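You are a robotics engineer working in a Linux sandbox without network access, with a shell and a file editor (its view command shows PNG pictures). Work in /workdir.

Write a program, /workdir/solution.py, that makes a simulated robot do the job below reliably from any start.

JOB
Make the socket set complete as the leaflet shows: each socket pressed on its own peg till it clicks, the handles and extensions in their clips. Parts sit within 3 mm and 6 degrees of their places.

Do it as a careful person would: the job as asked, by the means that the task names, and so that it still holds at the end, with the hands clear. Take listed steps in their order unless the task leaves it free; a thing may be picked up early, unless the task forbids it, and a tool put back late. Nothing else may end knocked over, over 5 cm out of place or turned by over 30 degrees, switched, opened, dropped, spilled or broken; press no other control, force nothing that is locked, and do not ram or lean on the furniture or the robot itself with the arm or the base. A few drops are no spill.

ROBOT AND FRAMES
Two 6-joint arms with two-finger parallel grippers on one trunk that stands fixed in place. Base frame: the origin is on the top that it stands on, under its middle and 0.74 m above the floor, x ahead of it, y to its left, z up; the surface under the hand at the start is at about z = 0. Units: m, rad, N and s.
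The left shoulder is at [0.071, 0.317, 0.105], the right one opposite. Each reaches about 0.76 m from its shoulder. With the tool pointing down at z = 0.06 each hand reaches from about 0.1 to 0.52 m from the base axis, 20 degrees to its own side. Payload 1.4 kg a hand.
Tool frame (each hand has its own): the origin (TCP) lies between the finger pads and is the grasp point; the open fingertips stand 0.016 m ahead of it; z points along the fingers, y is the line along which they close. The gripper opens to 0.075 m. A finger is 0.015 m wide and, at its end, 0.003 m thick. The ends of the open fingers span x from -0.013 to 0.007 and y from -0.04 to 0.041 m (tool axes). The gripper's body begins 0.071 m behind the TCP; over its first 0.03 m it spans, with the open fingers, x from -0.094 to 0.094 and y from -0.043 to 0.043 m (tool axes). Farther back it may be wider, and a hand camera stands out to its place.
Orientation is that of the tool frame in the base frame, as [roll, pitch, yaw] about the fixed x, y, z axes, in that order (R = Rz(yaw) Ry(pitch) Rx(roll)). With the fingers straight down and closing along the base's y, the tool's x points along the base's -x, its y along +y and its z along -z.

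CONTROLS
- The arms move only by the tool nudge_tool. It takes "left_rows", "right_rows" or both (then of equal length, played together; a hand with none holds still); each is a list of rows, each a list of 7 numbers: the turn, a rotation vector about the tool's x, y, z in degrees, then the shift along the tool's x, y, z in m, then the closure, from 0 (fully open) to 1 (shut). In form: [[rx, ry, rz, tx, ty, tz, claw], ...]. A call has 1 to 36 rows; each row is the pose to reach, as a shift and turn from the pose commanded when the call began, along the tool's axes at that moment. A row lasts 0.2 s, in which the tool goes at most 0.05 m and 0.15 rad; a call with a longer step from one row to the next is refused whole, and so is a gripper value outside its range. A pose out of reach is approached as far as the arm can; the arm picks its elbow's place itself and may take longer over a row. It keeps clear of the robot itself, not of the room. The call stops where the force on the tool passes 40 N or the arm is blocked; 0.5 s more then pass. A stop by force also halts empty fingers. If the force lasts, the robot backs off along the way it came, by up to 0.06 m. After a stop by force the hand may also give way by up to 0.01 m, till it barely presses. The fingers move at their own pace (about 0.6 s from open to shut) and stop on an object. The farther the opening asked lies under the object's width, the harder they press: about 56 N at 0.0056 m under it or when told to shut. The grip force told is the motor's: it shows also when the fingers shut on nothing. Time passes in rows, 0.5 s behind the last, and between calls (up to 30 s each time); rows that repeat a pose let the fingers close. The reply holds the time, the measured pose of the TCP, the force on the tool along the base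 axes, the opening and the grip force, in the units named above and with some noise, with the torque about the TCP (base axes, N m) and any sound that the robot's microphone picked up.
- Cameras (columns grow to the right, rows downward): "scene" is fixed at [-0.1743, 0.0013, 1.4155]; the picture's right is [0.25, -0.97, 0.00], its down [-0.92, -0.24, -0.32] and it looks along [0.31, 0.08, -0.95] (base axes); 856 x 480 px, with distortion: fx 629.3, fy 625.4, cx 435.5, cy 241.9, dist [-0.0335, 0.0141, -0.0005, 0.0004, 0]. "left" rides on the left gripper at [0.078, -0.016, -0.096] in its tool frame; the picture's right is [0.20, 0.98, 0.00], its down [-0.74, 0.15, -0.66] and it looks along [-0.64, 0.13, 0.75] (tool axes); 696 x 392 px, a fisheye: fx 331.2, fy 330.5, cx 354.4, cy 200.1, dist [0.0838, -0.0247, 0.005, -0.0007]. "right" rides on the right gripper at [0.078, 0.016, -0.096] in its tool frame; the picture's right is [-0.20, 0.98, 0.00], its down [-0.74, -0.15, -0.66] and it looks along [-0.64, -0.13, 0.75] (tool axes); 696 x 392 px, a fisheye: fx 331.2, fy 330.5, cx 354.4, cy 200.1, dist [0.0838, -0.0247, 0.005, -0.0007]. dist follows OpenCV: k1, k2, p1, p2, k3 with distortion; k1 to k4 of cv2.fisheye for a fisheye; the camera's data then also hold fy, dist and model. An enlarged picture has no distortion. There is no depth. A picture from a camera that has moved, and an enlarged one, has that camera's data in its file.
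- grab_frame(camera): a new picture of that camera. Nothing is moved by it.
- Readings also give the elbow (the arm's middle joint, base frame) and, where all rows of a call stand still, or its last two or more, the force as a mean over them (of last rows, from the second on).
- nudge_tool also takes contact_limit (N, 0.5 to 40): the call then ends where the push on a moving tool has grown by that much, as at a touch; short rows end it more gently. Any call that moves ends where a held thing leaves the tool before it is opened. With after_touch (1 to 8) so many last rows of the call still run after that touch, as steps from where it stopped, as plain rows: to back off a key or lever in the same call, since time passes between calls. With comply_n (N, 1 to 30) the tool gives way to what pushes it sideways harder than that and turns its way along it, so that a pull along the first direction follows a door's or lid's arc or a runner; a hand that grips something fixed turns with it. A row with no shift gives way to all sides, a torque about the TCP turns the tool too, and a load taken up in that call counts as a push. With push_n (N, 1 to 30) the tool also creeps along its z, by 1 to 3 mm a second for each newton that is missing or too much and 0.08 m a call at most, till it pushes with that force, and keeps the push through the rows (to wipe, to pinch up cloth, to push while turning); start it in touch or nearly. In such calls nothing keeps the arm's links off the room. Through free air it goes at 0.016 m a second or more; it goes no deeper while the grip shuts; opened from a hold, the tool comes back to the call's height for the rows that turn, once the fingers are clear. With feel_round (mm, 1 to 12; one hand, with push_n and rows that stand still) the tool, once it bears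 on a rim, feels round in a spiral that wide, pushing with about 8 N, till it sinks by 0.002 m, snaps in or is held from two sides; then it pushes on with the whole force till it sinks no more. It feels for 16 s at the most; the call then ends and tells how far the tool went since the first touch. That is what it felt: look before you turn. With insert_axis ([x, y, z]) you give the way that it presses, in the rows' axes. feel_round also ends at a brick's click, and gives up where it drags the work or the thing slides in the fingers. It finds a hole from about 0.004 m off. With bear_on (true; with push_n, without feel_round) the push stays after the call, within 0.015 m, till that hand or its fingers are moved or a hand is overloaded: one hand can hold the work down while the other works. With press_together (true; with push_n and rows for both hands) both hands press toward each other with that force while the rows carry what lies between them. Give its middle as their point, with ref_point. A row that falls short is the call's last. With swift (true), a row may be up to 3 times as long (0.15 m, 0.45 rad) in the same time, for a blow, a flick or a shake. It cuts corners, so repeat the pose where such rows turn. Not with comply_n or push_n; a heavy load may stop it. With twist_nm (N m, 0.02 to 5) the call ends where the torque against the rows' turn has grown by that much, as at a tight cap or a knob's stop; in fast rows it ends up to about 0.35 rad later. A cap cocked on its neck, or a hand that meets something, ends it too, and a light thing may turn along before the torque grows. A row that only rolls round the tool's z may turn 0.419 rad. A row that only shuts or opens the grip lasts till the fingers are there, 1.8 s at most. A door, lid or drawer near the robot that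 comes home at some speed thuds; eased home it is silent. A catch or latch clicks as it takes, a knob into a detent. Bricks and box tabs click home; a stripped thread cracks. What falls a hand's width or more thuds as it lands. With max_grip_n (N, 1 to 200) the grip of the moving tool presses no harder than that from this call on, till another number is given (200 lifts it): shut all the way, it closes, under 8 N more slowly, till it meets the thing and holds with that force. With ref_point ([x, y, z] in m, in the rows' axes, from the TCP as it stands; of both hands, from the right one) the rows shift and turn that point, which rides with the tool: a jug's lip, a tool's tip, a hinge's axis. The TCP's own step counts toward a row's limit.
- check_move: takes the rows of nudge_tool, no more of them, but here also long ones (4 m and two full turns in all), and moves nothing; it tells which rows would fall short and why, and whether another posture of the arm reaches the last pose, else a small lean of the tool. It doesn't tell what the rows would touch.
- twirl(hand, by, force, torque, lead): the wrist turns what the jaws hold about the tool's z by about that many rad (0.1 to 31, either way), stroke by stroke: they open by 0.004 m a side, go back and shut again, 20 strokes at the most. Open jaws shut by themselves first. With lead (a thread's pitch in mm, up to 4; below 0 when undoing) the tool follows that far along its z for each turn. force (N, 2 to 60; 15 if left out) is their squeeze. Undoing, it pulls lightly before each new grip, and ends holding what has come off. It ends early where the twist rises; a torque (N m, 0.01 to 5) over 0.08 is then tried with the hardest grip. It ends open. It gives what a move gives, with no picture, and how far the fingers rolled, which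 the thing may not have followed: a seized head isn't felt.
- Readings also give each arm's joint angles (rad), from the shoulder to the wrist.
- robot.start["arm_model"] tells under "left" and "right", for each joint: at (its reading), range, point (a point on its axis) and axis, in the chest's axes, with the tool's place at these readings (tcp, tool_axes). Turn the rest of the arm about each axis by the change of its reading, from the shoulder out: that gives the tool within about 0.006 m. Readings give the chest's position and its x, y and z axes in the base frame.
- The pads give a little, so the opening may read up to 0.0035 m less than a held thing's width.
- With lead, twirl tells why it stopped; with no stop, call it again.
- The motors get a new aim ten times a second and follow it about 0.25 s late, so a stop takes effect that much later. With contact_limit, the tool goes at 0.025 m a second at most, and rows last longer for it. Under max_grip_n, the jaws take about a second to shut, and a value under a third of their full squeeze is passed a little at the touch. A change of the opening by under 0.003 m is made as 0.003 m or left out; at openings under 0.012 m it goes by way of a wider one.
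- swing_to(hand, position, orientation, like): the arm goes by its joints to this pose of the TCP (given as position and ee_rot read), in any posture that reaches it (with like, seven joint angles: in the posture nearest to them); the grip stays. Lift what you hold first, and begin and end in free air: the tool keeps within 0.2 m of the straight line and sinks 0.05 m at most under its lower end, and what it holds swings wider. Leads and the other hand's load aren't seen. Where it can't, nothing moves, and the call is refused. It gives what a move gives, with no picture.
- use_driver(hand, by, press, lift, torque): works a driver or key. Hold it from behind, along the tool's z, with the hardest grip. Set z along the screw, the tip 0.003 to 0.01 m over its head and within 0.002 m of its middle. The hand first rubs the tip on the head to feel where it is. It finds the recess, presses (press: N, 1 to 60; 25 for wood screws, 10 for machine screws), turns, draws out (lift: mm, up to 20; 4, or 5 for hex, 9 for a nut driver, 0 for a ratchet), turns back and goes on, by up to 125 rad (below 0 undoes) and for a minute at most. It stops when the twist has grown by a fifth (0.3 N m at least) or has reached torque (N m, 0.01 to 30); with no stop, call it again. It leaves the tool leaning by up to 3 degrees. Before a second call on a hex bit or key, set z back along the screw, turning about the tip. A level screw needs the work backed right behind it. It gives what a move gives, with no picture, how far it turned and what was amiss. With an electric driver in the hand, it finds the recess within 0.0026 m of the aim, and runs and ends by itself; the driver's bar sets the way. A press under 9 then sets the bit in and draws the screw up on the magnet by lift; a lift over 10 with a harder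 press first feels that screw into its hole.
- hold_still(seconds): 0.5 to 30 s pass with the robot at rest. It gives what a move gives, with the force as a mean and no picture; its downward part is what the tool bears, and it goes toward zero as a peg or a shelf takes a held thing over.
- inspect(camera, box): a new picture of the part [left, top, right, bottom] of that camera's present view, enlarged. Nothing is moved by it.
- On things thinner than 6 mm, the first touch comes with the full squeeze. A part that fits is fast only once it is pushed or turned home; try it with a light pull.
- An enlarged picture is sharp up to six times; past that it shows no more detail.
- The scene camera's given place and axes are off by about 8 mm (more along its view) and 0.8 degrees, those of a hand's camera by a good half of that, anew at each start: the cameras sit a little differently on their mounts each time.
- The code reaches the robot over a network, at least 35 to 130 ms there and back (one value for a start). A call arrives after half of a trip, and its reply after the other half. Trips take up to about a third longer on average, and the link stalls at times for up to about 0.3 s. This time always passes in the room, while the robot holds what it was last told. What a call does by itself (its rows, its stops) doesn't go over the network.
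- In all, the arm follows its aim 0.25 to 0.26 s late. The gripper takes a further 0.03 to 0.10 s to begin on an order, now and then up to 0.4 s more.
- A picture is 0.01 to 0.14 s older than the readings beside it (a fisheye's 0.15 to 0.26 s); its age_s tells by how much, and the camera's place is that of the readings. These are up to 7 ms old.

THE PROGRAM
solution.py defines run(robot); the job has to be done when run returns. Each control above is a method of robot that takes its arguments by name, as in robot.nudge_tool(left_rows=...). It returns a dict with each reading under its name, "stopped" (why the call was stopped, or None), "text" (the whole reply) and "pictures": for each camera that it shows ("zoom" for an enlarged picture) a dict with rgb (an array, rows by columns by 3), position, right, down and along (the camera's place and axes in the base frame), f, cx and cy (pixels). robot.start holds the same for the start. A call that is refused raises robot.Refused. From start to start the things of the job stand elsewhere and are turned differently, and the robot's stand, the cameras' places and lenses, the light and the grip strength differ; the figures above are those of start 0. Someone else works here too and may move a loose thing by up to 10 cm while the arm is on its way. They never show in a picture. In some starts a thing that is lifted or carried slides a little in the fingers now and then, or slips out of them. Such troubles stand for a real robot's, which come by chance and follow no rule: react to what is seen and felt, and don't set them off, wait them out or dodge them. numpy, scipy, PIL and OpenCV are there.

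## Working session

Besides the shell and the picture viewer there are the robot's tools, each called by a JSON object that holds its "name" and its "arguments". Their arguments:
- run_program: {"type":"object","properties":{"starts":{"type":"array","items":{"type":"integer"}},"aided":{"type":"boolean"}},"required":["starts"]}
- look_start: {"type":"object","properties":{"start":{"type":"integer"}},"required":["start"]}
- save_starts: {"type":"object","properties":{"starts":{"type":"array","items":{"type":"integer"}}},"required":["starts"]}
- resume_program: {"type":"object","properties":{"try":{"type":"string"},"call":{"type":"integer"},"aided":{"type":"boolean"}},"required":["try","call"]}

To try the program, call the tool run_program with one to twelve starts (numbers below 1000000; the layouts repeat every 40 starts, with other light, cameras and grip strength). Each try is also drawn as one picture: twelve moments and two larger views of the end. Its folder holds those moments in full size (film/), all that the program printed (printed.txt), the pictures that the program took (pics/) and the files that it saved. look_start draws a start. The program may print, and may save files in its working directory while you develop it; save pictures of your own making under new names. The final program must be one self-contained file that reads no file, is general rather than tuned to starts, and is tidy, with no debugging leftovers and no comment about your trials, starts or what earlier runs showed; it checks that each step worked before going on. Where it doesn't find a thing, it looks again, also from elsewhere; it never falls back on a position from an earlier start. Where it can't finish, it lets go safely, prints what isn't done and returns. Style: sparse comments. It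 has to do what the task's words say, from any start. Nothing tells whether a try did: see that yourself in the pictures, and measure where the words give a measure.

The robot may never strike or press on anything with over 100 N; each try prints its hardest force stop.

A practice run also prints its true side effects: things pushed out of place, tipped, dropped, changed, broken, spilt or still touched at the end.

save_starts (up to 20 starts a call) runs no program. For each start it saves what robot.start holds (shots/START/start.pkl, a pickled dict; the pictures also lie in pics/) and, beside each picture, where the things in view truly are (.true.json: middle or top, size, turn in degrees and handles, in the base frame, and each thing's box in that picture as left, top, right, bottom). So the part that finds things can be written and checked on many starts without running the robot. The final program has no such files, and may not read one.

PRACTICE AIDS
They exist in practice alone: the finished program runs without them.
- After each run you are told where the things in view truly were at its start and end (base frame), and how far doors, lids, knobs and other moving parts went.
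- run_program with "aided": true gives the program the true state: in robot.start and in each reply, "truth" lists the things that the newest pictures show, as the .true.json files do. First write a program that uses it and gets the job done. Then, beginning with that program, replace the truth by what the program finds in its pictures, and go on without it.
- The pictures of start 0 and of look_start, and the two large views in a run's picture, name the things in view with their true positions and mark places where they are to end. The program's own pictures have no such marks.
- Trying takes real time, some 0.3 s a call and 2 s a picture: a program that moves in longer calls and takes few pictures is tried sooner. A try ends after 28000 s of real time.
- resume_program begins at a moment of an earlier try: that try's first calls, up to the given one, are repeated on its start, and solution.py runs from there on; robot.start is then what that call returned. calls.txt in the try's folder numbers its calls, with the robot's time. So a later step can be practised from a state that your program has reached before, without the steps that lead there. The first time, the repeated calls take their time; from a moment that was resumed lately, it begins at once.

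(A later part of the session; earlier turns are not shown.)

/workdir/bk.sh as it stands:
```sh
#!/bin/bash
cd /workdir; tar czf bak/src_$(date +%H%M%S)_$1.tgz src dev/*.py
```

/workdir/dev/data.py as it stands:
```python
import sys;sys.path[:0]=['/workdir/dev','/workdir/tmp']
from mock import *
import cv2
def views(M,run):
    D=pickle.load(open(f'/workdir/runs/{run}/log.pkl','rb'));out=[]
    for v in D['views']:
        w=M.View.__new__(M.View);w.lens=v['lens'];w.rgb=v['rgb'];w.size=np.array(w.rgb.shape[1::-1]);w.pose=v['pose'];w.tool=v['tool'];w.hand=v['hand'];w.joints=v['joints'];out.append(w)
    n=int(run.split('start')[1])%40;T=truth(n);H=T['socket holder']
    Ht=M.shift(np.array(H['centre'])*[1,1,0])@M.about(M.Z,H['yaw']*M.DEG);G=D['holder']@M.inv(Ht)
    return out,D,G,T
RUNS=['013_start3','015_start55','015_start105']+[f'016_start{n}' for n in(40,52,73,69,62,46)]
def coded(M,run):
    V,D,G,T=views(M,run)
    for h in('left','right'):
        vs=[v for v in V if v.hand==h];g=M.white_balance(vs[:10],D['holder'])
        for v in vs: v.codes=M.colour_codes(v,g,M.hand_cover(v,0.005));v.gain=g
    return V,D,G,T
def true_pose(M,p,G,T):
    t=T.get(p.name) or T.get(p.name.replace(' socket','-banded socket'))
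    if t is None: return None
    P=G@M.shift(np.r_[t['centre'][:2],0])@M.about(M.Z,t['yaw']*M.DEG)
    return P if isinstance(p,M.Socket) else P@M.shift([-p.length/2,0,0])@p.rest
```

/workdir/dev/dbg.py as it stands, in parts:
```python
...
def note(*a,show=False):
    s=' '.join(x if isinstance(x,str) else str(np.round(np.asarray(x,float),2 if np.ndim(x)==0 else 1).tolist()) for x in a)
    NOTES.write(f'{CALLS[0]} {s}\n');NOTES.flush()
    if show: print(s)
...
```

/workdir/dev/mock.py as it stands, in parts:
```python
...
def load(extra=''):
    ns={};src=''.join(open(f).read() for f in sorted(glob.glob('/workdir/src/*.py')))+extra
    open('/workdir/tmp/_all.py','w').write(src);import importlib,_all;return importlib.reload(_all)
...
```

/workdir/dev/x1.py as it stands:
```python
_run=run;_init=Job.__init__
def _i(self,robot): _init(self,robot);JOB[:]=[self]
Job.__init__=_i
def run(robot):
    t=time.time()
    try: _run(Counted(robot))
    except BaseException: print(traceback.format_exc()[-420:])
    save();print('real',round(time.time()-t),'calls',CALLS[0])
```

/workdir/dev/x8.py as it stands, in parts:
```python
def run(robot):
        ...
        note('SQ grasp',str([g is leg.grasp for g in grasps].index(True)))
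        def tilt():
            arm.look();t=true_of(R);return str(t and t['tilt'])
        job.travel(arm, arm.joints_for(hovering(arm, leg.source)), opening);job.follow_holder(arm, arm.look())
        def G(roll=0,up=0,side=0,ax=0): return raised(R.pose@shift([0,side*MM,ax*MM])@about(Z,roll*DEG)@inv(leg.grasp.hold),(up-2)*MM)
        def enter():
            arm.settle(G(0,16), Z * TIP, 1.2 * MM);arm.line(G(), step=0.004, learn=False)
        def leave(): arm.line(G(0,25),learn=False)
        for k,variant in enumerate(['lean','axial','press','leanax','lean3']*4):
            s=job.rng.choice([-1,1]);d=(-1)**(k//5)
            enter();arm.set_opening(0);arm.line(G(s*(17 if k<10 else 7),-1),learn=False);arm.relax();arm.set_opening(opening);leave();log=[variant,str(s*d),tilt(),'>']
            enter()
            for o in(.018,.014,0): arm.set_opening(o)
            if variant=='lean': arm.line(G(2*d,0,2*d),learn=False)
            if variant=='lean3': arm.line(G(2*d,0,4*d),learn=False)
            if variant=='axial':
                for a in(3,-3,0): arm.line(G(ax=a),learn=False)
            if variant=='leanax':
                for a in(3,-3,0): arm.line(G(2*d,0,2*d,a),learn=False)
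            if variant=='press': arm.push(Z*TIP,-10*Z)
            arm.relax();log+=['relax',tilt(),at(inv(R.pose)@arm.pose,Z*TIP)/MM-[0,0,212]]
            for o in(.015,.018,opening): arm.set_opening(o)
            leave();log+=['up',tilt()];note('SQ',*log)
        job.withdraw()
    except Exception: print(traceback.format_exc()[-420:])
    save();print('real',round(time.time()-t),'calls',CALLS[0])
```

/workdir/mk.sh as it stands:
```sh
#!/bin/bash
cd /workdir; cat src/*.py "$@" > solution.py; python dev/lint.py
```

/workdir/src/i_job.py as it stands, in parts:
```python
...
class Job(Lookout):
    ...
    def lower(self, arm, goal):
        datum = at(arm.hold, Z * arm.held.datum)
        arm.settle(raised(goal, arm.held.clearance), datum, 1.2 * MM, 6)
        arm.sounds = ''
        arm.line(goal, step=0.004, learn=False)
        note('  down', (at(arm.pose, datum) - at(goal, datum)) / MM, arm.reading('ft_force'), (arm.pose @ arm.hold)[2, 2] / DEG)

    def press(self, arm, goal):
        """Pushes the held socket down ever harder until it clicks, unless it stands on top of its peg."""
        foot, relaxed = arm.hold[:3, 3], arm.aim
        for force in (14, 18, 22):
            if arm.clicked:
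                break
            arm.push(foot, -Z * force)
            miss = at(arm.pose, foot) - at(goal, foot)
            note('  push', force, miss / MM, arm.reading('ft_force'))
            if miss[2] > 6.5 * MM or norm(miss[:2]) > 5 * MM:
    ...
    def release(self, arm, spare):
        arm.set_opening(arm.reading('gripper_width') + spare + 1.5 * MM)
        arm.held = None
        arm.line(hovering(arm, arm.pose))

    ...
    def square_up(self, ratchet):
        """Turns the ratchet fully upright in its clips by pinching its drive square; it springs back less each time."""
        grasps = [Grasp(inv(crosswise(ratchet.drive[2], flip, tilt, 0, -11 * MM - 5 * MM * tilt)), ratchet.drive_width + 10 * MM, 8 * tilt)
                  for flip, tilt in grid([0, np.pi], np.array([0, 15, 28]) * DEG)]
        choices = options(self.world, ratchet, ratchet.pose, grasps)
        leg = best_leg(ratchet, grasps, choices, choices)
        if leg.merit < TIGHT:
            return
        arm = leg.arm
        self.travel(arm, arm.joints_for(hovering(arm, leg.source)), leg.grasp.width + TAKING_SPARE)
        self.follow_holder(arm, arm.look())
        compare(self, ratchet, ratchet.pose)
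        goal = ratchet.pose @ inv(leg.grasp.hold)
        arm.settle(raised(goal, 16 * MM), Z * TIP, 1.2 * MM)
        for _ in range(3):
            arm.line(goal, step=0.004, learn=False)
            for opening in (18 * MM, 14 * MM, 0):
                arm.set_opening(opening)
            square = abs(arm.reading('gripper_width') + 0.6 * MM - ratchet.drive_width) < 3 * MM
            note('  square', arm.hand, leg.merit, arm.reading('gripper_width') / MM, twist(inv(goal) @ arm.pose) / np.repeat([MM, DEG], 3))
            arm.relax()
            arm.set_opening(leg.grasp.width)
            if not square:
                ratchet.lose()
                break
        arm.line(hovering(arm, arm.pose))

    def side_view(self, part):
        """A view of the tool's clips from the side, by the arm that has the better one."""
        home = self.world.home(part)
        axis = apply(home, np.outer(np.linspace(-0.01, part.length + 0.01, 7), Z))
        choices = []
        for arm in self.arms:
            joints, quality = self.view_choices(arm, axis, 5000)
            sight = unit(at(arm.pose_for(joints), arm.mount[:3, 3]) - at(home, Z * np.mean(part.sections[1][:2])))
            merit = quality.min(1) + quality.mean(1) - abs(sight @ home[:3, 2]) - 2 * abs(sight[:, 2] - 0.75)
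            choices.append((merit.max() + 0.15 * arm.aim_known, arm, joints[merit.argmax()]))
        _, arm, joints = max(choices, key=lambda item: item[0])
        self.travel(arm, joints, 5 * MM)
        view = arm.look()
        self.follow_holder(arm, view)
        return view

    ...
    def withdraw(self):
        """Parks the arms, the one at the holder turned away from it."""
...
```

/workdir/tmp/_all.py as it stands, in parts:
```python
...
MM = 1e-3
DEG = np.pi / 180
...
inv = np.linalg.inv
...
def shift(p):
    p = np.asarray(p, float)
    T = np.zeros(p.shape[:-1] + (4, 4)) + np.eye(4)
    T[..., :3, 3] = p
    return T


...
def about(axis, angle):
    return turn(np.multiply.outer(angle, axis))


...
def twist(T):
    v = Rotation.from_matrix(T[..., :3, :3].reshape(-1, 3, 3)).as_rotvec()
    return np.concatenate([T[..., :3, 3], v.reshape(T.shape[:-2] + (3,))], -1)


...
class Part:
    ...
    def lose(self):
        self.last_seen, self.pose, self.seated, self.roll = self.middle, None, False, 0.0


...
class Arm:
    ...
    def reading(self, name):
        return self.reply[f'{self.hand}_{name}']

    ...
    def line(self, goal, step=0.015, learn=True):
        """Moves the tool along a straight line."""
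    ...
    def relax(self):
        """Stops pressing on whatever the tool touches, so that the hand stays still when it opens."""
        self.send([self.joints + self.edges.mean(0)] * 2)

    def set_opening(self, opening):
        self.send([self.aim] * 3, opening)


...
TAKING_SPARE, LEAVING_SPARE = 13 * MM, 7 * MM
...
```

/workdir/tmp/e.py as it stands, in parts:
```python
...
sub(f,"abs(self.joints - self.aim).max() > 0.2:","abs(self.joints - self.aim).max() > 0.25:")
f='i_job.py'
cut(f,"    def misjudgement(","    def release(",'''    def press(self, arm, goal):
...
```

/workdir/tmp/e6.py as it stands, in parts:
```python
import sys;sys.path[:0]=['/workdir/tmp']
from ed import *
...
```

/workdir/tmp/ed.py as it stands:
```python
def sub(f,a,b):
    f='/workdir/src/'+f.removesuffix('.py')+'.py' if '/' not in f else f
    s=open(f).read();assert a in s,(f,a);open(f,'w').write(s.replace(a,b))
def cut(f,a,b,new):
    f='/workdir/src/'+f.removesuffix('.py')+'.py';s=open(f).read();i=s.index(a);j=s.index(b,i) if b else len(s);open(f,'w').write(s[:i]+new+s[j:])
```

{"name": "run_program", "arguments": {"starts": [56,59,13], "aided": true}}

```text
start 56: the program ran to its end; ended at 573 s after 348 calls; force stops 0; side effects: set ratchet is still touched; picture: runs/050_start56/film.png
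truly, at the start (base frame, m): socket holder middle [0.266, -0.219, 0.018], turned -93.0 degrees; ratchet handle middle [0.378, 0.259, 0.017], turned 20.0 degrees; short extension middle [0.349, -0.538, 0.01], turned -102.0 degrees; long extension middle [0.201, -0.646, 0.009], turned 0.0 degrees; spinner handle middle [0.41, 0.107, 0.013], turned -89.0 degrees; red-banded socket middle [0.201, 0.034, 0.021], turned -85.0 degrees; orange-banded socket middle [0.123, -0.591, 0.021], turned -5.0 degrees; yellow-banded socket middle [0.276, 0.103, 0.021], turned 78.0 degrees; green-banded socket middle [0.412, -0.54, 0.021], turned 44.0 degrees; teal-banded socket middle [0.343, 0.164, 0.019], turned -120.0 degrees; blue-banded socket middle [0.095, -0.429, 0.019], turned -116.0 degrees; purple-banded socket middle [0.16, 0.105, 0.019], turned -45.0 degrees; pink-banded socket middle [0.34, -0.453, 0.019], turned -177.0 degrees; brown-banded socket middle [0.12, 0.041, 0.019], turned -36.0 degrees; white-banded socket middle [0.252, -0.52, 0.019], turned -30.0 degrees; black-banded socket middle [0.277, 0.161, 0.019], turned 143.0 degrees
truly, at the end (base frame, m): socket holder middle [0.266, -0.219, 0.018], turned -93.0 degrees; ratchet handle middle [0.23, -0.164, 0.036], turned -92.0 degrees; short extension middle [0.349, -0.538, 0.01], turned -102.0 degrees; long extension middle [0.201, -0.646, 0.009], turned 0.0 degrees; spinner handle middle [0.41, 0.107, 0.013], turned -89.0 degrees; red-banded socket middle [0.201, 0.034, 0.021], turned -85.0 degrees; orange-banded socket middle [0.123, -0.591, 0.021], turned -5.0 degrees; yellow-banded socket middle [0.276, 0.103, 0.021], turned 78.0 degrees; green-banded socket middle [0.412, -0.54, 0.021], turned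 44.0 degrees; blue-banded socket middle [0.095, -0.429, 0.019], turned -116.0 degrees; purple-banded socket middle [0.16, 0.105, 0.019], turned -45.0 degrees; pink-banded socket middle [0.34, -0.453, 0.019], turned -177.0 degrees; brown-banded socket middle [0.12, 0.041, 0.019], turned -36.0 degrees; white-banded socket middle [0.252, -0.52, 0.019], turned -30.0 degrees; grey-banded socket middle [0.176, -0.573, 0.019], turned 114.0 degrees; red-banded deep socket middle [0.276, 0.04, 0.033], turned 54.0 degrees
 try: _send(self,aims,opening)
         ~~~~~^^^^^^^^^^^^^^^^^^^
  File "solution.py", line 841, in send
    self.command('nudge_tool', **{f'{self.hand}_rows': table.tolist()})
    ~~~~~~~~~~~~^^^^^^^^^^^^^^^^^^^^^^^^^^^^^^^^^^^^^^^^^^^^^^^^^^^^^^^
  File "solution.py", line 820, in command
    raise Trouble(f'something slipped out of the {self.hand} hand')
<run_path>.Trouble: something slipped out of the right hand

real 384 calls 348

start 59: the program ran to its end; ended at 876 s after 606 calls; force stops 0; side effects: none; picture: runs/050_start59/film.png
truly, at the start (base frame, m): socket holder middle [0.303, 0.185, 0.018], turned -88.0 degrees; ratchet handle middle [0.198, 0.657, 0.017], turned -26.0 degrees; short extension middle [0.429, -0.088, 0.01], turned -94.0 degrees; long extension middle [0.278, -0.252, 0.009], turned 5.0 degrees; spinner handle middle [0.441, 0.527, 0.013], turned -90.0 degrees; red-banded socket middle [0.151, 0.441, 0.021], turned -121.0 degrees; orange-banded socket middle [0.134, -0.082, 0.021], turned 12.0 degrees; yellow-banded socket middle [0.283, 0.49, 0.021], turned 70.0 degrees; green-banded socket middle [0.293, -0.124, 0.021], turned 62.0 degrees; teal-banded socket middle [0.377, 0.569, 0.019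], turned -133.0 degrees; blue-banded socket middle [0.087, 0.002, 0.019], turned -77.0 degrees; purple-banded socket middle [0.15, 0.501, 0.019], turned -6.0 degrees; pink-banded socket middle [0.335, -0.062, 0.019], turned 160.0 degrees; brown-banded socket middle [0.322, 0.552, 0.019], turned -35.0 degrees; white-banded socket middle [0.213, -0.091, 0.019], turned -54.0 degrees; black-banded socket middle [0.241, 0.555, 0.019], turned 96.0 degrees
truly, at the end (base frame, m): socket holder middle [0.302, 0.185, 0.018], turned -88.0 degrees; ratchet handle middle [0.263, 0.24, 0.036], turned -88.0 degrees; short extension middle [0.429, -0.088, 0.01], turned -94.0 degrees; long extension middle [0.278, -0.252, 0.009], turned 5.0 degrees; spinner handle middle [0.441, 0.527, 0.013], turned -90.0 degrees; red-banded socket middle [0.151, 0.441, 0.021], turned -121.0 degrees; orange-banded socket middle [0.134, -0.082, 0.021], turned 12.0 degrees; yellow-banded socket middle [0.283, 0.49, 0.021], turned 70.0 degrees; green-banded socket middle [0.293, -0.124, 0.021], turned 62.0 degrees; teal-banded socket middle [0.377, 0.569, 0.019], turned -133.0 degrees; blue-banded socket middle [0.087, 0.002, 0.019], turned -77.0 degrees; purple-banded socket middle [0.15, 0.501, 0.019], turned -6.0 degrees; pink-banded socket middle [0.335, -0.062, 0.019], turned 160.0 degrees; brown-banded socket middle [0.322, 0.552, 0.019], turned -35.0 degrees; white-banded socket middle [0.213, -0.091, 0.019], turned -54.0 degrees; black-banded socket middle [0.241, 0.555, 0.019], turned 96.0 degrees
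real 551 calls 606

start 13: the program ran to its end; ended at 430 s after 250 calls; force stops 0; side effects: set ratchet is still touched; picture: runs/050_start13/film.png
truly, at the start (base frame, m): socket holder middle [0.339, 0.083, 0.018], turned -90.0 degrees; ratchet handle middle [0.368, 0.546, 0.017], turned -16.0 degrees; short extension middle [0.376, -0.233, 0.01], turned -86.0 degrees; long extension middle [0.414, -0.366, 0.009], turned 22.0 degrees; spinner handle middle [0.489, 0.361, 0.013], turned -55.0 degrees; red-banded socket middle [0.171, 0.23, 0.021], turned -95.0 degrees; orange-banded socket middle [0.107, -0.162, 0.021], turned 9.0 degrees; yellow-banded socket middle [0.283, 0.392, 0.021], turned 82.0 degrees; green-banded socket middle [0.274, -0.211, 0.021], turned 58.0 degrees; teal-banded socket middle [0.39, 0.454, 0.019], turned -94.0 degrees; blue-banded socket middle [0.117, -0.022, 0.019], turned -75.0 degrees; purple-banded socket middle [0.156, 0.452, 0.019], turned -14.0 degrees; pink-banded socket middle [0.418, -0.136, 0.019], turned 134.0 degrees; brown-banded socket middle [0.16, 0.362, 0.019], turned -60.0 degrees; white-banded socket middle [0.214, -0.18, 0.019], turned -29.0 degrees; black-banded socket middle [0.403, 0.396, 0.019], turned 87.0 degrees
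truly, at the end (base frame, m): socket holder middle [0.339, 0.083, 0.018], turned -90.0 degrees; ratchet handle middle [0.301, 0.137, 0.036], turned -90.0 degrees; short extension middle [0.376, -0.233, 0.01], turned -86.0 degrees; long extension middle [0.414, -0.366, 0.009], turned 22.0 degrees; spinner handle middle [0.489, 0.361, 0.013], turned -55.0 degrees; orange-banded socket middle [0.107, -0.162, 0.021], turned 9.0 degrees; yellow-banded socket middle [0.283, 0.392, 0.021], turned 82.0 degrees; green-banded socket middle [0.274, -0.211, 0.021], turned 58.0 degrees; teal-banded socket middle [0.39, 0.454, 0.019], turned -94.0 degrees; blue-banded socket middle [0.117, -0.022, 0.019], turned -75.0 degrees; purple-banded socket middle [0.156, 0.452, 0.019], turned -14.0 degrees; pink-banded socket middle [0.418, -0.136, 0.019], turned 134.0 degrees; brown-banded socket middle [0.16, 0.362, 0.019], turned -60.0 degrees; white-banded socket middle [0.214, -0.18, 0.019], turned -29.0 degrees; black-banded socket middle [0.403, 0.396, 0.019], turned 87.0 degrees; grey-banded socket middle [0.26, -0.324, 0.019], turned 129.0 degrees
  try: _send(self,aims,opening)
         ~~~~~^^^^^^^^^^^^^^^^^^^
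  File "solution.py", line 841, in send
    self.command('nudge_tool', **{f'{self.hand}_rows': table.tolist()})
    ~~~~~~~~~~~~^^^^^^^^^^^^^^^^^^^^^^^^^^^^^^^^^^^^^^^^^^^^^^^^^^^^^^^
  File "solution.py", line 820, in command
    raise Trouble(f'something slipped out of the {self.hand} hand')
<run_path>.Trouble: something slipped out of the left hand

real 293 calls 250
```

```bash
cd /workdir && for d in runs/050*; do echo "== $d"; grep -E "SQ|TEXT" $d/notes.txt | sed 's/  */ /g' | cut -c1-120; done
```

```text
== runs/050_start13
134 SQ grasp 3
162 SQ lean -1 15 > relax 2 [9.8, -0.1, 0.6] up 3
190 SQ axial -1 15 > relax 0 [9.1, -1.2, 0.7] up 2
212 SQ press -1 15 > relax 1 [10.9, 0.0, 2.2] up 6
237 SQ leanax 1 15 > relax 2 [8.8, -0.2, 1.9] up 3
250 TEXT nudge_tool stopped in row 3 (left hand): the held thing left the tool; the commanded pose is now the measured o
== runs/050_start56
149 SQ grasp 0
172 SQ lean 1 15 > relax 3 [9.0, 1.0, -0.6] up 3
198 SQ axial -1 15 > relax 1 [12.0, 0.2, 1.9] up 2
220 SQ press -1 15 > relax 0 [9.9, -0.1, 2.2] up 1
243 SQ leanax -1 15 > relax 2 [11.3, -0.1, 0.1] up 3
265 SQ lean3 -1 15 > relax 2 [9.5, 0.2, 0.7] up 3
288 SQ lean 1 15 > relax 2 [10.5, -1.6, 1.0] up 2
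312 SQ axial 1 15 > relax 1 [10.3, -0.6, 0.2] up 0
335 SQ press -1 15 > relax 1 [8.9, -1.0, -0.7] up 6
348 TEXT nudge_tool stopped in row 3 (right hand): the held thing left the tool; the commanded pose is now the measured 
== runs/050_start59
140 SQ grasp 3
165 SQ lean -1 15 > relax 2 [9.4, 0.6, 1.8] up 2
191 SQ axial -1 15 > relax 0 [9.0, 0.2, -0.8] up 0
213 SQ press -1 15 > relax 0 [9.5, 0.0, 2.0] up 6
236 SQ leanax -1 15 > relax 2 [9.9, -0.2, -1.1] up 2
261 SQ lean3 -1 15 > relax 3 [9.3, 0.4, 1.3] up 3
284 SQ lean 1 15 > relax 3 [9.7, -0.7, 0.2] up 7
309 SQ axial 1 15 > relax 0 [9.5, -1.3, -1.9] up 5
331 SQ press -1 15 > relax 0 [11.2, -1.5, -1.1] up 0
357 SQ leanax -1 15 > relax 2 [9.8, 0.9, 1.5] up 6
379 SQ lean3 1 15 > relax 2 [9.0, -0.7, 0.9] up 2
401 SQ lean 1 8 > relax 3 [9.7, 0.4, -0.9] up 3
425 SQ axial 1 7 > relax 1 [9.7, 0.5, 1.4] up 6
448 SQ press -1 7 > relax 0 [10.0, -0.2, -1.0] up 0
471 SQ leanax 1 7 > relax 2 [9.1, 0.8, 1.3] up 3
492 SQ lean3 -1 7 > relax 3 [8.3, 1.3, 1.1] up 3
513 SQ lean -1 7 > relax 2 [10.0, -1.1, 1.7] up 2
537 SQ axial 1 7 > relax 0 [9.8, 0.5, -0.6] up 4
558 SQ press 1 7 > relax 2 [7.8, -0.3, 0.2] up 0
581 SQ leanax -1 7 > relax 2 [10.4, -0.4, 0.5] up 2
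605 SQ lean3 -1 7 > relax 3 [8.9, 0.6, 1.7] up 3
```

```bash
cd /workdir && tail -5 runs/050_start13/calls.txt | cut -c1-330; echo; tail -4 runs/050_start56/calls.txt | cut -c1-330; grep TEXT runs/050_start13/notes.txt; cat runs/050_start13/printed.txt | head -5; python - <<'P'
import pickle
for r in('050_start13','050_start56'):
    m=pickle.load(open(f'/workdir/runs/{r}/moves.pkl','rb'))
    print([(x['call'],round(float(abs(x['a']-x['a0']).max()),3)) for x in m[-14:]])
P
```

```text
246 424.2 s nudge_tool
247 425.4 s nudge_tool
248 427.4 s nudge_tool
249 428.8 s nudge_tool
250 430.4 s nudge_tool

345 568.6 s nudge_tool
346 570.6 s nudge_tool
347 572.0 s nudge_tool
348 573.5 s nudge_tool
250     TEXT nudge_tool stopped in row 3 (left hand): the held thing left the tool; the commanded pose is now the measured one
  try: _send(self,aims,opening)
         ~~~~~^^^^^^^^^^^^^^^^^^^
  File "solution.py", line 841, in send
    self.command('nudge_tool', **{f'{self.hand}_rows': table.tolist()})
    ~~~~~~~~~~~~^^^^^^^^^^^^^^^^^^^^^^^^^^^^^^^^^^^^^^^^^^^^^^^^^^^^^^^
[(235, 0.0), (236, 0.15), (238, 0.061), (239, 0.058), (240, 0.0), (241, 0.311), (242, 0.026), (243, 0.0), (244, 0.247), (246, 0.046), (247, 0.001), (248, 0.061), (249, 0.0), (250, 0.017)]
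[(333, 0.0), (334, 0.135), (336, 0.072), (337, 0.069), (338, 0.0), (339, 0.3), (340, 0.022), (341, 0.0), (342, 0.321), (344, 0.038), (345, 0.001), (346, 0.069), (347, 0.0), (348, 0.012)]
```

```bash
cd /workdir && python - <<'P'
import sys;sys.path.insert(0,'/workdir/tmp')
from ed import *
sub('i_job','''"""Turns the ratchet fully upright in its clips by pinching its drive square; it springs back less each time."""''','''"""Turns the ratchet upright by pinching its drive square, and leans it on one wall of its clips so that it stays so."""''')
cut('i_job.py','        for _ in range(3):\n            arm.line(goal, step=0.004','    def side_view','''        arm.line(goal, step=0.004, learn=False)
        arm.set_opening(0)
        upright = abs(arm.reading('gripper_width') + 0.6 * MM - ratchet.drive_width) < 3 * MM
        note('  square', arm.hand, leg.merit, arm.reading('gripper_width') / MM, twist(inv(goal) @ arm.pose) / np.repeat([MM, DEG], 3))
        if upright:
            arm.line(ratchet.pose @ shift(Y * 4 * MM) @ about(Z, 1.5 * DEG) @ inv(leg.grasp.hold), learn=False)
        else:
            ratchet.lose()
        arm.relax()
        self.release(arm, TAKING_SPARE)

''')
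s=open('dev/x8.py').read()
a=s.index("        for k,variant");b=s.index("        job.withdraw()")
s=s[:a]+'''        for k in range(14):
            s=(-1)**k
            enter();arm.set_opening(0);arm.line(G(s*(17 if k<8 else 7),-1),learn=False);arm.relax();arm.set_opening(opening);leave();log=[str(s),tilt(),'>']
            job.square_up(R);note('SQ',*log,tilt())
'''+s[b:]
open('dev/x8.py','w').write(s)
P
./mk.sh dev/dbg.py dev/x8.py
```

```text
unused: ['SHOW']
```

{"name": "run_program", "arguments": {"starts": [56,59,13], "aided": true}}

```text
start 56: the program ran to its end; ended at 653 s after 426 calls; force stops 0; side effects: none; picture: runs/051_start56/film.png
truly, at the start (base frame, m): socket holder middle [0.266, -0.219, 0.018], turned -93.0 degrees; ratchet handle middle [0.378, 0.259, 0.017], turned 20.0 degrees; short extension middle [0.349, -0.538, 0.01], turned -102.0 degrees; long extension middle [0.201, -0.646, 0.009], turned 0.0 degrees; spinner handle middle [0.41, 0.107, 0.013], turned -89.0 degrees; red-banded socket middle [0.201, 0.034, 0.021], turned -85.0 degrees; orange-banded socket middle [0.123, -0.591, 0.021], turned -5.0 degrees; yellow-banded socket middle [0.276, 0.103, 0.021], turned 78.0 degrees; green-banded socket middle [0.412, -0.54, 0.021], turned 44.0 degrees; teal-banded socket middle [0.343, 0.164, 0.019], turned -120.0 degrees; blue-banded socket middle [0.095, -0.429, 0.019], turned -116.0 degrees; purple-banded socket middle [0.16, 0.105, 0.019], turned -45.0 degrees; pink-banded socket middle [0.34, -0.453, 0.019], turned -177.0 degrees; brown-banded socket middle [0.12, 0.041, 0.019], turned -36.0 degrees; white-banded socket middle [0.252, -0.52, 0.019], turned -30.0 degrees; black-banded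 socket middle [0.277, 0.161, 0.019], turned 143.0 degrees
truly, at the end (base frame, m): socket holder middle [0.266, -0.219, 0.018], turned -93.0 degrees; ratchet handle middle [0.23, -0.161, 0.036], turned -93.0 degrees; short extension middle [0.349, -0.538, 0.01], turned -102.0 degrees; long extension middle [0.201, -0.646, 0.009], turned 0.0 degrees; spinner handle middle [0.41, 0.107, 0.013], turned -89.0 degrees; red-banded socket middle [0.201, 0.034, 0.021], turned -85.0 degrees; orange-banded socket middle [0.123, -0.591, 0.021], turned -5.0 degrees; yellow-banded socket middle [0.276, 0.103, 0.021], turned 78.0 degrees; green-banded socket middle [0.412, -0.54, 0.021], turned 44.0 degrees; blue-banded socket middle [0.095, -0.429, 0.019], turned -116.0 degrees; purple-banded socket middle [0.16, 0.105, 0.019], turned -45.0 degrees; pink-banded socket middle [0.34, -0.453, 0.019], turned -177.0 degrees; brown-banded socket middle [0.12, 0.041, 0.019], turned -36.0 degrees; white-banded socket middle [0.252, -0.52, 0.019], turned -30.0 degrees; grey-banded socket middle [0.176, -0.573, 0.019], turned 114.0 degrees; red-banded deep socket middle [0.276, 0.04, 0.033], turned 54.0 degrees
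real 445 calls 426

start 59: the program ran to its end; ended at 640 s after 406 calls; force stops 0; side effects: none; picture: runs/051_start59/film.png
truly, at the start (base frame, m): socket holder middle [0.303, 0.185, 0.018], turned -88.0 degrees; ratchet handle middle [0.198, 0.657, 0.017], turned -26.0 degrees; short extension middle [0.429, -0.088, 0.01], turned -94.0 degrees; long extension middle [0.278, -0.252, 0.009], turned 5.0 degrees; spinner handle middle [0.441, 0.527, 0.013], turned -90.0 degrees; red-banded socket middle [0.151, 0.441, 0.021], turned -121.0 degrees; orange-banded socket middle [0.134, -0.082, 0.021], turned 12.0 degrees; yellow-banded socket middle [0.283, 0.49, 0.021], turned 70.0 degrees; green-banded socket middle [0.293, -0.124, 0.021], turned 62.0 degrees; teal-banded socket middle [0.377, 0.569, 0.019], turned -133.0 degrees; blue-banded socket middle [0.087, 0.002, 0.019], turned -77.0 degrees; purple-banded socket middle [0.15, 0.501, 0.019], turned -6.0 degrees; pink-banded socket middle [0.335, -0.062, 0.019], turned 160.0 degrees; brown-banded socket middle [0.322, 0.552, 0.019], turned -35.0 degrees; white-banded socket middle [0.213, -0.091, 0.019], turned -54.0 degrees; black-banded socket middle [0.241, 0.555, 0.019], turned 96.0 degrees
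truly, at the end (base frame, m): socket holder middle [0.302, 0.185, 0.018], turned -88.0 degrees; ratchet handle middle [0.262, 0.237, 0.036], turned -88.0 degrees; short extension middle [0.429, -0.088, 0.01], turned -94.0 degrees; long extension middle [0.278, -0.252, 0.009], turned 5.0 degrees; spinner handle middle [0.441, 0.527, 0.013], turned -90.0 degrees; red-banded socket middle [0.151, 0.441, 0.021], turned -121.0 degrees; orange-banded socket middle [0.134, -0.082, 0.021], turned 12.0 degrees; yellow-banded socket middle [0.283, 0.49, 0.021], turned 70.0 degrees; green-banded socket middle [0.293, -0.124, 0.021], turned 62.0 degrees; teal-banded socket middle [0.377, 0.569, 0.019], turned -133.0 degrees; blue-banded socket middle [0.087, 0.002, 0.019], turned -77.0 degrees; purple-banded socket middle [0.15, 0.501, 0.019], turned -6.0 degrees; pink-banded socket middle [0.335, -0.062, 0.019], turned 160.0 degrees; brown-banded socket middle [0.322, 0.552, 0.019], turned -35.0 degrees; white-banded socket middle [0.213, -0.091, 0.019], turned -54.0 degrees; black-banded socket middle [0.241, 0.555, 0.019], turned 96.0 degrees
real 429 calls 406

start 13: the program ran to its end; ended at 617 s after 398 calls; force stops 0; side effects: none; picture: runs/051_start13/film.png
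truly, at the start (base frame, m): socket holder middle [0.339, 0.083, 0.018], turned -90.0 degrees; ratchet handle middle [0.368, 0.546, 0.017], turned -16.0 degrees; short extension middle [0.376, -0.233, 0.01], turned -86.0 degrees; long extension middle [0.414, -0.366, 0.009], turned 22.0 degrees; spinner handle middle [0.489, 0.361, 0.013], turned -55.0 degrees; red-banded socket middle [0.171, 0.23, 0.021], turned -95.0 degrees; orange-banded socket middle [0.107, -0.162, 0.021], turned 9.0 degrees; yellow-banded socket middle [0.283, 0.392, 0.021], turned 82.0 degrees; green-banded socket middle [0.274, -0.211, 0.021], turned 58.0 degrees; teal-banded socket middle [0.39, 0.454, 0.019], turned -94.0 degrees; blue-banded socket middle [0.117, -0.022, 0.019], turned -75.0 degrees; purple-banded socket middle [0.156, 0.452, 0.019], turned -14.0 degrees; pink-banded socket middle [0.418, -0.136, 0.019], turned 134.0 degrees; brown-banded socket middle [0.16, 0.362, 0.019], turned -60.0 degrees; white-banded socket middle [0.214, -0.18, 0.019], turned -29.0 degrees; black-banded socket middle [0.403, 0.396, 0.019], turned 87.0 degrees
truly, at the end (base frame, m): socket holder middle [0.339, 0.083, 0.018], turned -90.0 degrees; ratchet handle middle [0.3, 0.138, 0.036], turned -90.0 degrees; short extension middle [0.376, -0.233, 0.01], turned -86.0 degrees; long extension middle [0.414, -0.366, 0.009], turned 22.0 degrees; spinner handle middle [0.489, 0.361, 0.013], turned -55.0 degrees; red-banded socket middle [0.171, 0.23, 0.021], turned -95.0 degrees; orange-banded socket middle [0.107, -0.162, 0.021], turned 9.0 degrees; yellow-banded socket middle [0.283, 0.392, 0.021], turned 82.0 degrees; green-banded socket middle [0.274, -0.211, 0.021], turned 58.0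 degrees; teal-banded socket middle [0.39, 0.454, 0.019], turned -94.0 degrees; blue-banded socket middle [0.117, -0.022, 0.019], turned -75.0 degrees; purple-banded socket middle [0.156, 0.452, 0.019], turned -14.0 degrees; pink-banded socket middle [0.418, -0.136, 0.019], turned 134.0 degrees; brown-banded socket middle [0.16, 0.362, 0.019], turned -60.0 degrees; white-banded socket middle [0.214, -0.18, 0.019], turned -29.0 degrees; black-banded socket middle [0.403, 0.396, 0.019], turned 87.0 degrees
real 419 calls 398
```

```bash
cd /workdir && for d in runs/051*; do echo "== $d"; grep -E "SQ|TEXT" $d/notes.txt | sed 's/  */ /g;s/^[0-9]* SQ//' | cut -c1-120 | tr '\n' ';'; echo; done; ./bk.sh pre052; cat src/c_vision.py | sed -n 1,240p
```

```text
== runs/051_start13
 grasp 3; 1 15 > 3; -1 15 > 2; 1 15 > 2; -1 15 > 2; 1 15 > 3; -1 15 > 2; 1 15 > 4; -1 15 > 3; 1 8 > 3; -1 6 > 2; 1 7 > 4; -1 6 > 2; 1 8 > 5; -1 6 > 3;
== runs/051_start56
 grasp 0; 1 15 > 2; -1 15 > 3; 1 15 > 4; -1 15 > 3; 1 15 > 4; -1 15 > 4; 1 15 > 3; -1 15 > 3; 1 8 > 3; -1 6 > 3; 1 12 > 3; -1 6 > 3; 1 8 > 3; -1 7 > 3;
== runs/051_start59
 grasp 3; 1 15 > 3; -1 15 > 3; 1 15 > 3; -1 15 > 2; 1 15 > 2; -1 15 > 5; 1 15 > 2; -1 15 > 3; 1 7 > 3; -1 8 > 2; 1 8 > 3; -1 6 > 2; 1 7 > 3; -1 7 > 2;
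# ---------------------------------------------------------------- pictures and edge fitting

def camera_pose(picture):
    T = shift(picture['position'])
    u, _, v = np.linalg.svd(np.array([picture['right'], picture['down'], picture['along']]).T)
    T[:3, :3] = u @ v
    return T


class View:
    """A picture together with the pose of its camera."""

    def __init__(self, picture):
        self.lens = {key: picture[key] for key in ('f', 'fy', 'cx', 'cy', 'model', 'dist') if key in picture}
        self.rgb = picture['rgb']
        self.size = np.array(self.rgb.shape[1::-1])
        self.read_pose = camera_pose(picture)
        self.pose = self.read_pose
        self.gain = np.ones(3, np.float32)

    @property
    def eye(self):
        return self.pose[:3, 3]

    def image_of(self, local):
        x, y, z = np.moveaxis(local, -1, 0)
        k = self.lens.get('dist')
        if self.lens.get('model') == 'fisheye':
            r = np.hypot(x, y) + 1e-12
            t = np.minimum(np.arctan2(r, z), 1.5)
            gain = t * (1 + t ** 2 * (k[0] + t ** 2 * (k[1] + t ** 2 * (k[2] + t ** 2 * k[3])))) / r
            a, b = x * gain, y * gain
        else:
            a, b = x / np.maximum(z, 1e-6), y / np.maximum(z, 1e-6)
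            if k is not None:
                r2 = np.minimum(a * a + b * b, 3.0)
                gain = 1 + r2 * (k[0] + r2 * (k[1] + r2 * k[4]))
                a, b = (a * gain + 2 * k[2] * a * b + k[3] * (r2 + 2 * a * a),
                        b * gain + 2 * k[3] * a * b + k[2] * (r2 + 2 * b * b))
        lens = self.lens
        return np.stack([lens['f'] * a + lens['cx'], lens.get('fy', lens['f']) * b + lens['cy']], -1)

    def project(self, points):
        return self.image_of((points - self.eye) @ self.pose[:3, :3])

    def inside(self, pixels, border=3):
        return ((pixels > border) & (pixels < self.size - 1 - border)).all(-1)

    def smooth(self, sigma):
        return cv2.GaussianBlur(self.rgb * self.gain, (0, 0), sigma)


def sample(image, pixels):
    """Bilinear lookup for a two-dimensional array of pixel positions."""
    pixels = np.clip(pixels, -1e4, 1e4).astype(np.float32)
    return cv2.remap(image, pixels[..., 0], pixels[..., 1], cv2.INTER_LINEAR, borderMode=cv2.BORDER_REPLICATE)


def match_edges(view, image, covered, T, edges, reach):
    """Searches across each model edge for the change in colour that the edges' judge likes best."""
    points, along, outward, judge = edges
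    pixels = view.project(apply(T, points))
    tangent = view.project(apply(T, points + 1e-4 * along)) - pixels
    normal = unit(tangent[:, ::-1] * [1, -1])
    normal *= np.sign((normal * (view.project(apply(T, points + 1e-4 * outward)) - pixels)).sum(1))[:, None]
    offsets = np.arange(-reach - 1, reach + 1.01, 0.5)
    strength, score = judge(sample(image, pixels[:, None] + normal[:, None] * offsets[:, None]))
    offsets = offsets[1:-1]
    k = np.argmax((score * np.exp(-0.5 * (offsets / reach) ** 2))[:, 1:-1], 1) + 1
    i = np.arange(len(k))
    before, peak, after = strength[i, k - 1], strength[i, k], strength[i, k + 1]
    found = offsets[k] + 0.5 * np.clip(0.5 * (before - after) / np.minimum(before - 2 * peak + after, -1e-6), -1, 1)
    x, y = np.clip(pixels + 0.5, 0, view.size - 1).astype(int).T
    visible = view.inside(pixels) & ~covered[y, x]
    ok = (score[i, k] > 1) & visible
    return points[ok], (pixels + normal * found[:, None])[ok], normal[ok], int(visible.sum())


@dataclass
class Fit:
    pose: np.ndarray
    information: np.ndarray
    inliers: int
    share: float


def fit_edges(view, edges_at, start, frame, spread, reaches, covered, blur=0.8):
    """Fits a rigid pose to the picture. The prior's spread is a twist in the given frame."""
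    image = view.smooth(blur)
    local, v = inv(frame) @ start, np.zeros(6)
    nudges = np.vstack([np.zeros(6), 1e-5 * np.eye(6)])
    for reach in reaches:
        T = frame @ untwist(v) @ local
        points, targets, normals, tried = match_edges(view, image, covered, T, edges_at(T), reach)
        for _ in range(5):
            misses = ((targets - view.project(apply(frame @ untwist(v + nudges) @ local, points))) * normals).sum(-1)
            J = (misses[0] - misses[1:]).T / 1e-5
            weight = 0.25 / (1 + (misses[0] / (0.25 * reach)) ** 2) / max(1, reach / 4) ** 2
            information = J.T @ (J * weight[:, None])
            v += np.linalg.solve(information + np.diag(spread ** -2), J.T @ (weight * misses[0]) - v / spread ** 2)
    inliers = int((abs(misses[0]) < 0.5 * reaches[-1]).sum())
    return Fit(frame @ untwist(v) @ local, information, inliers, inliers / max(tried, 1))


# ---------------------------------------------------------------- the holder

PRINTED_BARS = [(-170.4, -72.5, -38, 25, 'red'), (-72.5, 24, -38, 14.6, 'steel'), (78.9, 168.9, -38, 14.6, 'steel'),
                (-168.2, -8.2, -84, 14.6, 'steel'), (7.7, 88.3, -84, 25, 'yellow'), (88.3, 167.9, -84, 14.6, 'steel')]
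PRINTED_DISC = (41.8, -38, 18.2)


def holder_edges(parts, eye):
    """Edges of the holder's rim and of the rings and outlines printed on it, for an eye in the holder's frame."""
    pieces = []

    def add(points, outward, inner, outer='plate', height=PLATE):
        outward = np.broadcast_to(np.pad(np.atleast_2d(outward), ((0, 0), (0, 1))), (len(points), 3))
        step = np.subtract(COLOURS[outer], COLOURS[inner])
        pieces.append((np.c_[points * MM, np.full(len(points), height)], np.cross(Z, outward), outward,
                       np.tile(step, (len(points), 1))))

    def compass(angles):
        return np.c_[np.cos(angles), np.sin(angles)]

    for part in parts:
        if isinstance(part, Socket):
            radius = max(part.top_radius / MM, 11) + 0.7
            n = compass(np.linspace(0, 2 * np.pi, int(2.5 * radius), endpoint=False))
            for side in (-1, 1):
                add(part.home[:2, 3] / MM + n * (radius + 1.5 * side), n * side, part.colour)
    for u0, u1, v, width, colour in PRINTED_BARS:
        u = np.arange(u0 + 2, u1 - 1, 3.0)
        for side in (-1, 1):
            add(grid(u, [v + side * width / 2]), [0, side], colour)
        if colour != 'steel':
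            add(grid([u1], v + np.arange(-6, 7, 2.0)), [1, 0], colour, 'steel')
    n = compass(np.r_[0:151:8, 210:360:8] * DEG)
    add(PRINTED_DISC[:2] + n * PRINTED_DISC[2], n, 'steel')
    for n in np.array([[1, 0], [-1, 0], [0, 1], [0, -1]]):
        half, span = abs(n) @ HOLDER_HALF, abs(n[::-1]) @ HOLDER_HALF - 0.008
        line = np.outer(np.arange(-span, span, 0.004), n[::-1])
        add((line + n * half) / MM, n, 'rim', 'table', 0 if eye[:2] @ n > half else RIM_TOP)
        half -= RIM_WIDTH
        add((line + n * half) / MM, -n, 'rim', 'plate', RIM_TOP if eye[:2] @ n > half else PLATE)
    *geometry, steps = [np.concatenate(column) for column in zip(*pieces)]

    def judge(profile):
        change = profile[:, 2:] - profile[:, :-2]
        aligned = (change * unit(steps)[:, None]).sum(2)
        likely = np.clip((aligned / (norm(change, axis=2) + 1e-6) - 0.7) / 0.2, 0, 1)
        return aligned, aligned * likely / np.maximum(3, 0.08 * norm(steps, axis=1))[:, None]

    return *geometry, judge


def holder_print(parts, u, v):
    image = np.tile(np.float32(COLOURS['plate']), u.shape + (1,))
    for part in parts:
        if isinstance(part, Socket):
            r = np.hypot(u - part.home[0, 3], v - part.home[1, 3])
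            ring = abs(r - max(part.top_radius, 11 * MM) - 0.7 * MM) < 1.5 * MM
            image[ring | (r < PEG_RADIUS)] = COLOURS[part.colour]
    u, v = u / MM, v / MM
    for u0, u1, middle, width, colour in PRINTED_BARS:
        image[(u > u0) & (u < u1) & (abs(v - middle) < width / 2)] = COLOURS[colour]
    image[np.hypot(u - PRINTED_DISC[0], v - PRINTED_DISC[1]) < PRINTED_DISC[2]] = COLOURS['steel']
    image[(abs(u) > 182) | (abs(v) > 109)] = COLOURS['rim']
    return image


def contrast(image):
    detail = cv2.GaussianBlur(image, (0, 0), 1.2) - cv2.GaussianBlur(image, (0, 0), 4.8)
    detail = detail @ np.float32([[0.5, 0.8, 0.5], [0.5, -0.8, 0.5], [0.5, 0, -1]])
    return detail / (norm(detail, axis=2, keepdims=True) + 15)


def search_holder(view, parts, guess, span, yaw_span):
    """Best match of the holder's print near a guessed pose."""
    cell = 2 * MM
    half = np.round(HOLDER_HALF / cell).astype(int)
    margin = int(span / cell)
    fine = np.meshgrid(*[(np.arange(-2 * h, 2 * h) + 0.5) * cell / 2 for h in half])
    pattern = contrast(cv2.resize(holder_print(parts, *fine), None, fx=0.5, fy=0.5, interpolation=cv2.INTER_AREA))
    u, v = np.meshgrid(*[(np.arange(-h - margin, h + margin) + 0.5) * cell for h in half])
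    plane = np.stack([u, v, 0 * u + PLATE], -1)
    image = view.smooth(1.0)
    best = (-np.inf, guess)
    for yaw in np.arange(-yaw_span, yaw_span + 0.01, 2.5 * DEG):
        T = guess @ about(Z, yaw)
        pixels = view.project(apply(T, plane))
        seen = contrast(sample(image, pixels)) * view.inside(pixels)[..., None]
        _, score, _, place = cv2.minMaxLoc(cv2.matchTemplate(seen, pattern, cv2.TM_CCORR))
        if score > best[0]:
            best = (score, T @ shift(np.r_[(np.array(place) - margin) * cell, 0]))
    return best[1]


def search_leaflet(views, holder):
    """Pose of the leaflet's lower edge, where pale paper meets the reddish table."""
    maps = []
    for view in views:
        image = view.smooth(1.0)
        reddish = np.clip(((image[..., 0] - image[..., 2]) / (image.sum(2) + 20) - 0.04) / 0.06, 0, 1)
        maps.append((np.clip((image.min(2) - 60) / 50, 0, 1) * (1 - reddish), reddish))
    half = LEAFLET_SIZE[0] / 2
    across, upward = np.linspace(-half, half, 20), np.linspace(0.01, 0.12, 8)

    def outline(grow):
        sides = apply(about(X, LEAFLET_LEAN), grid([-half - grow, half + grow], upward, [0]))
        return np.vstack([grid(across, [-grow], [0]), sides]) + Z * 4 * MM

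    best = holder @ shift(Y * (HOLDER_HALF[1] + 0.06))
    for step, count in ((0.016, 8), (0.006, 3), (0.002, 3)):
        k = np.arange(-count, count + 1)
        moves = grid(k * step, k * step * 0.6, [0], [0], [0], k * step * 3)
        poses = best @ untwist(moves)
        inner, outer = apply(poses, outline(-0.7 * step)), apply(poses, outline(0.7 * step))
        score = 0
        for view, (paper, table) in zip(views, maps):
            a, b = view.project(inner), view.project(outer)
            score += (sample(paper, a) * sample(table, b) * (view.inside(a) & view.inside(b))).sum(1)
        best = poses[score.argmax()]
    return best


def white_balance(views, holder):
    """Gains that give the holder's pale bars their known colour."""
    bars = np.vstack([grid(np.arange(u0 + 4, u1 - 3, 4.0) * MM, [v * MM], [PLATE])
                      for u0, u1, v, _, colour in PRINTED_BARS if colour == 'steel'])
    seen = []
    for view in views:
        pixels = view.project(apply(holder, bars))
        seen.extend(sample(view.smooth(0.8), pixels[None])[0][view.inside(pixels)])
    seen = np.array(seen)
    brightness = seen.sum(1)
    return np.float32([170, 173, 175] / np.median(seen[brightness > 0.8 * np.percentile(brightness, 85)], 0))
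```

```bash
cd /workdir && ./mk.sh dev/dbg.py dev/x1.py; timeout 500 python dev/smoke.py 22 0.1 ratchet
```

```text
unused: ['SHOW']
The set is complete.
left [] calls 166 18 s Counter() []
```

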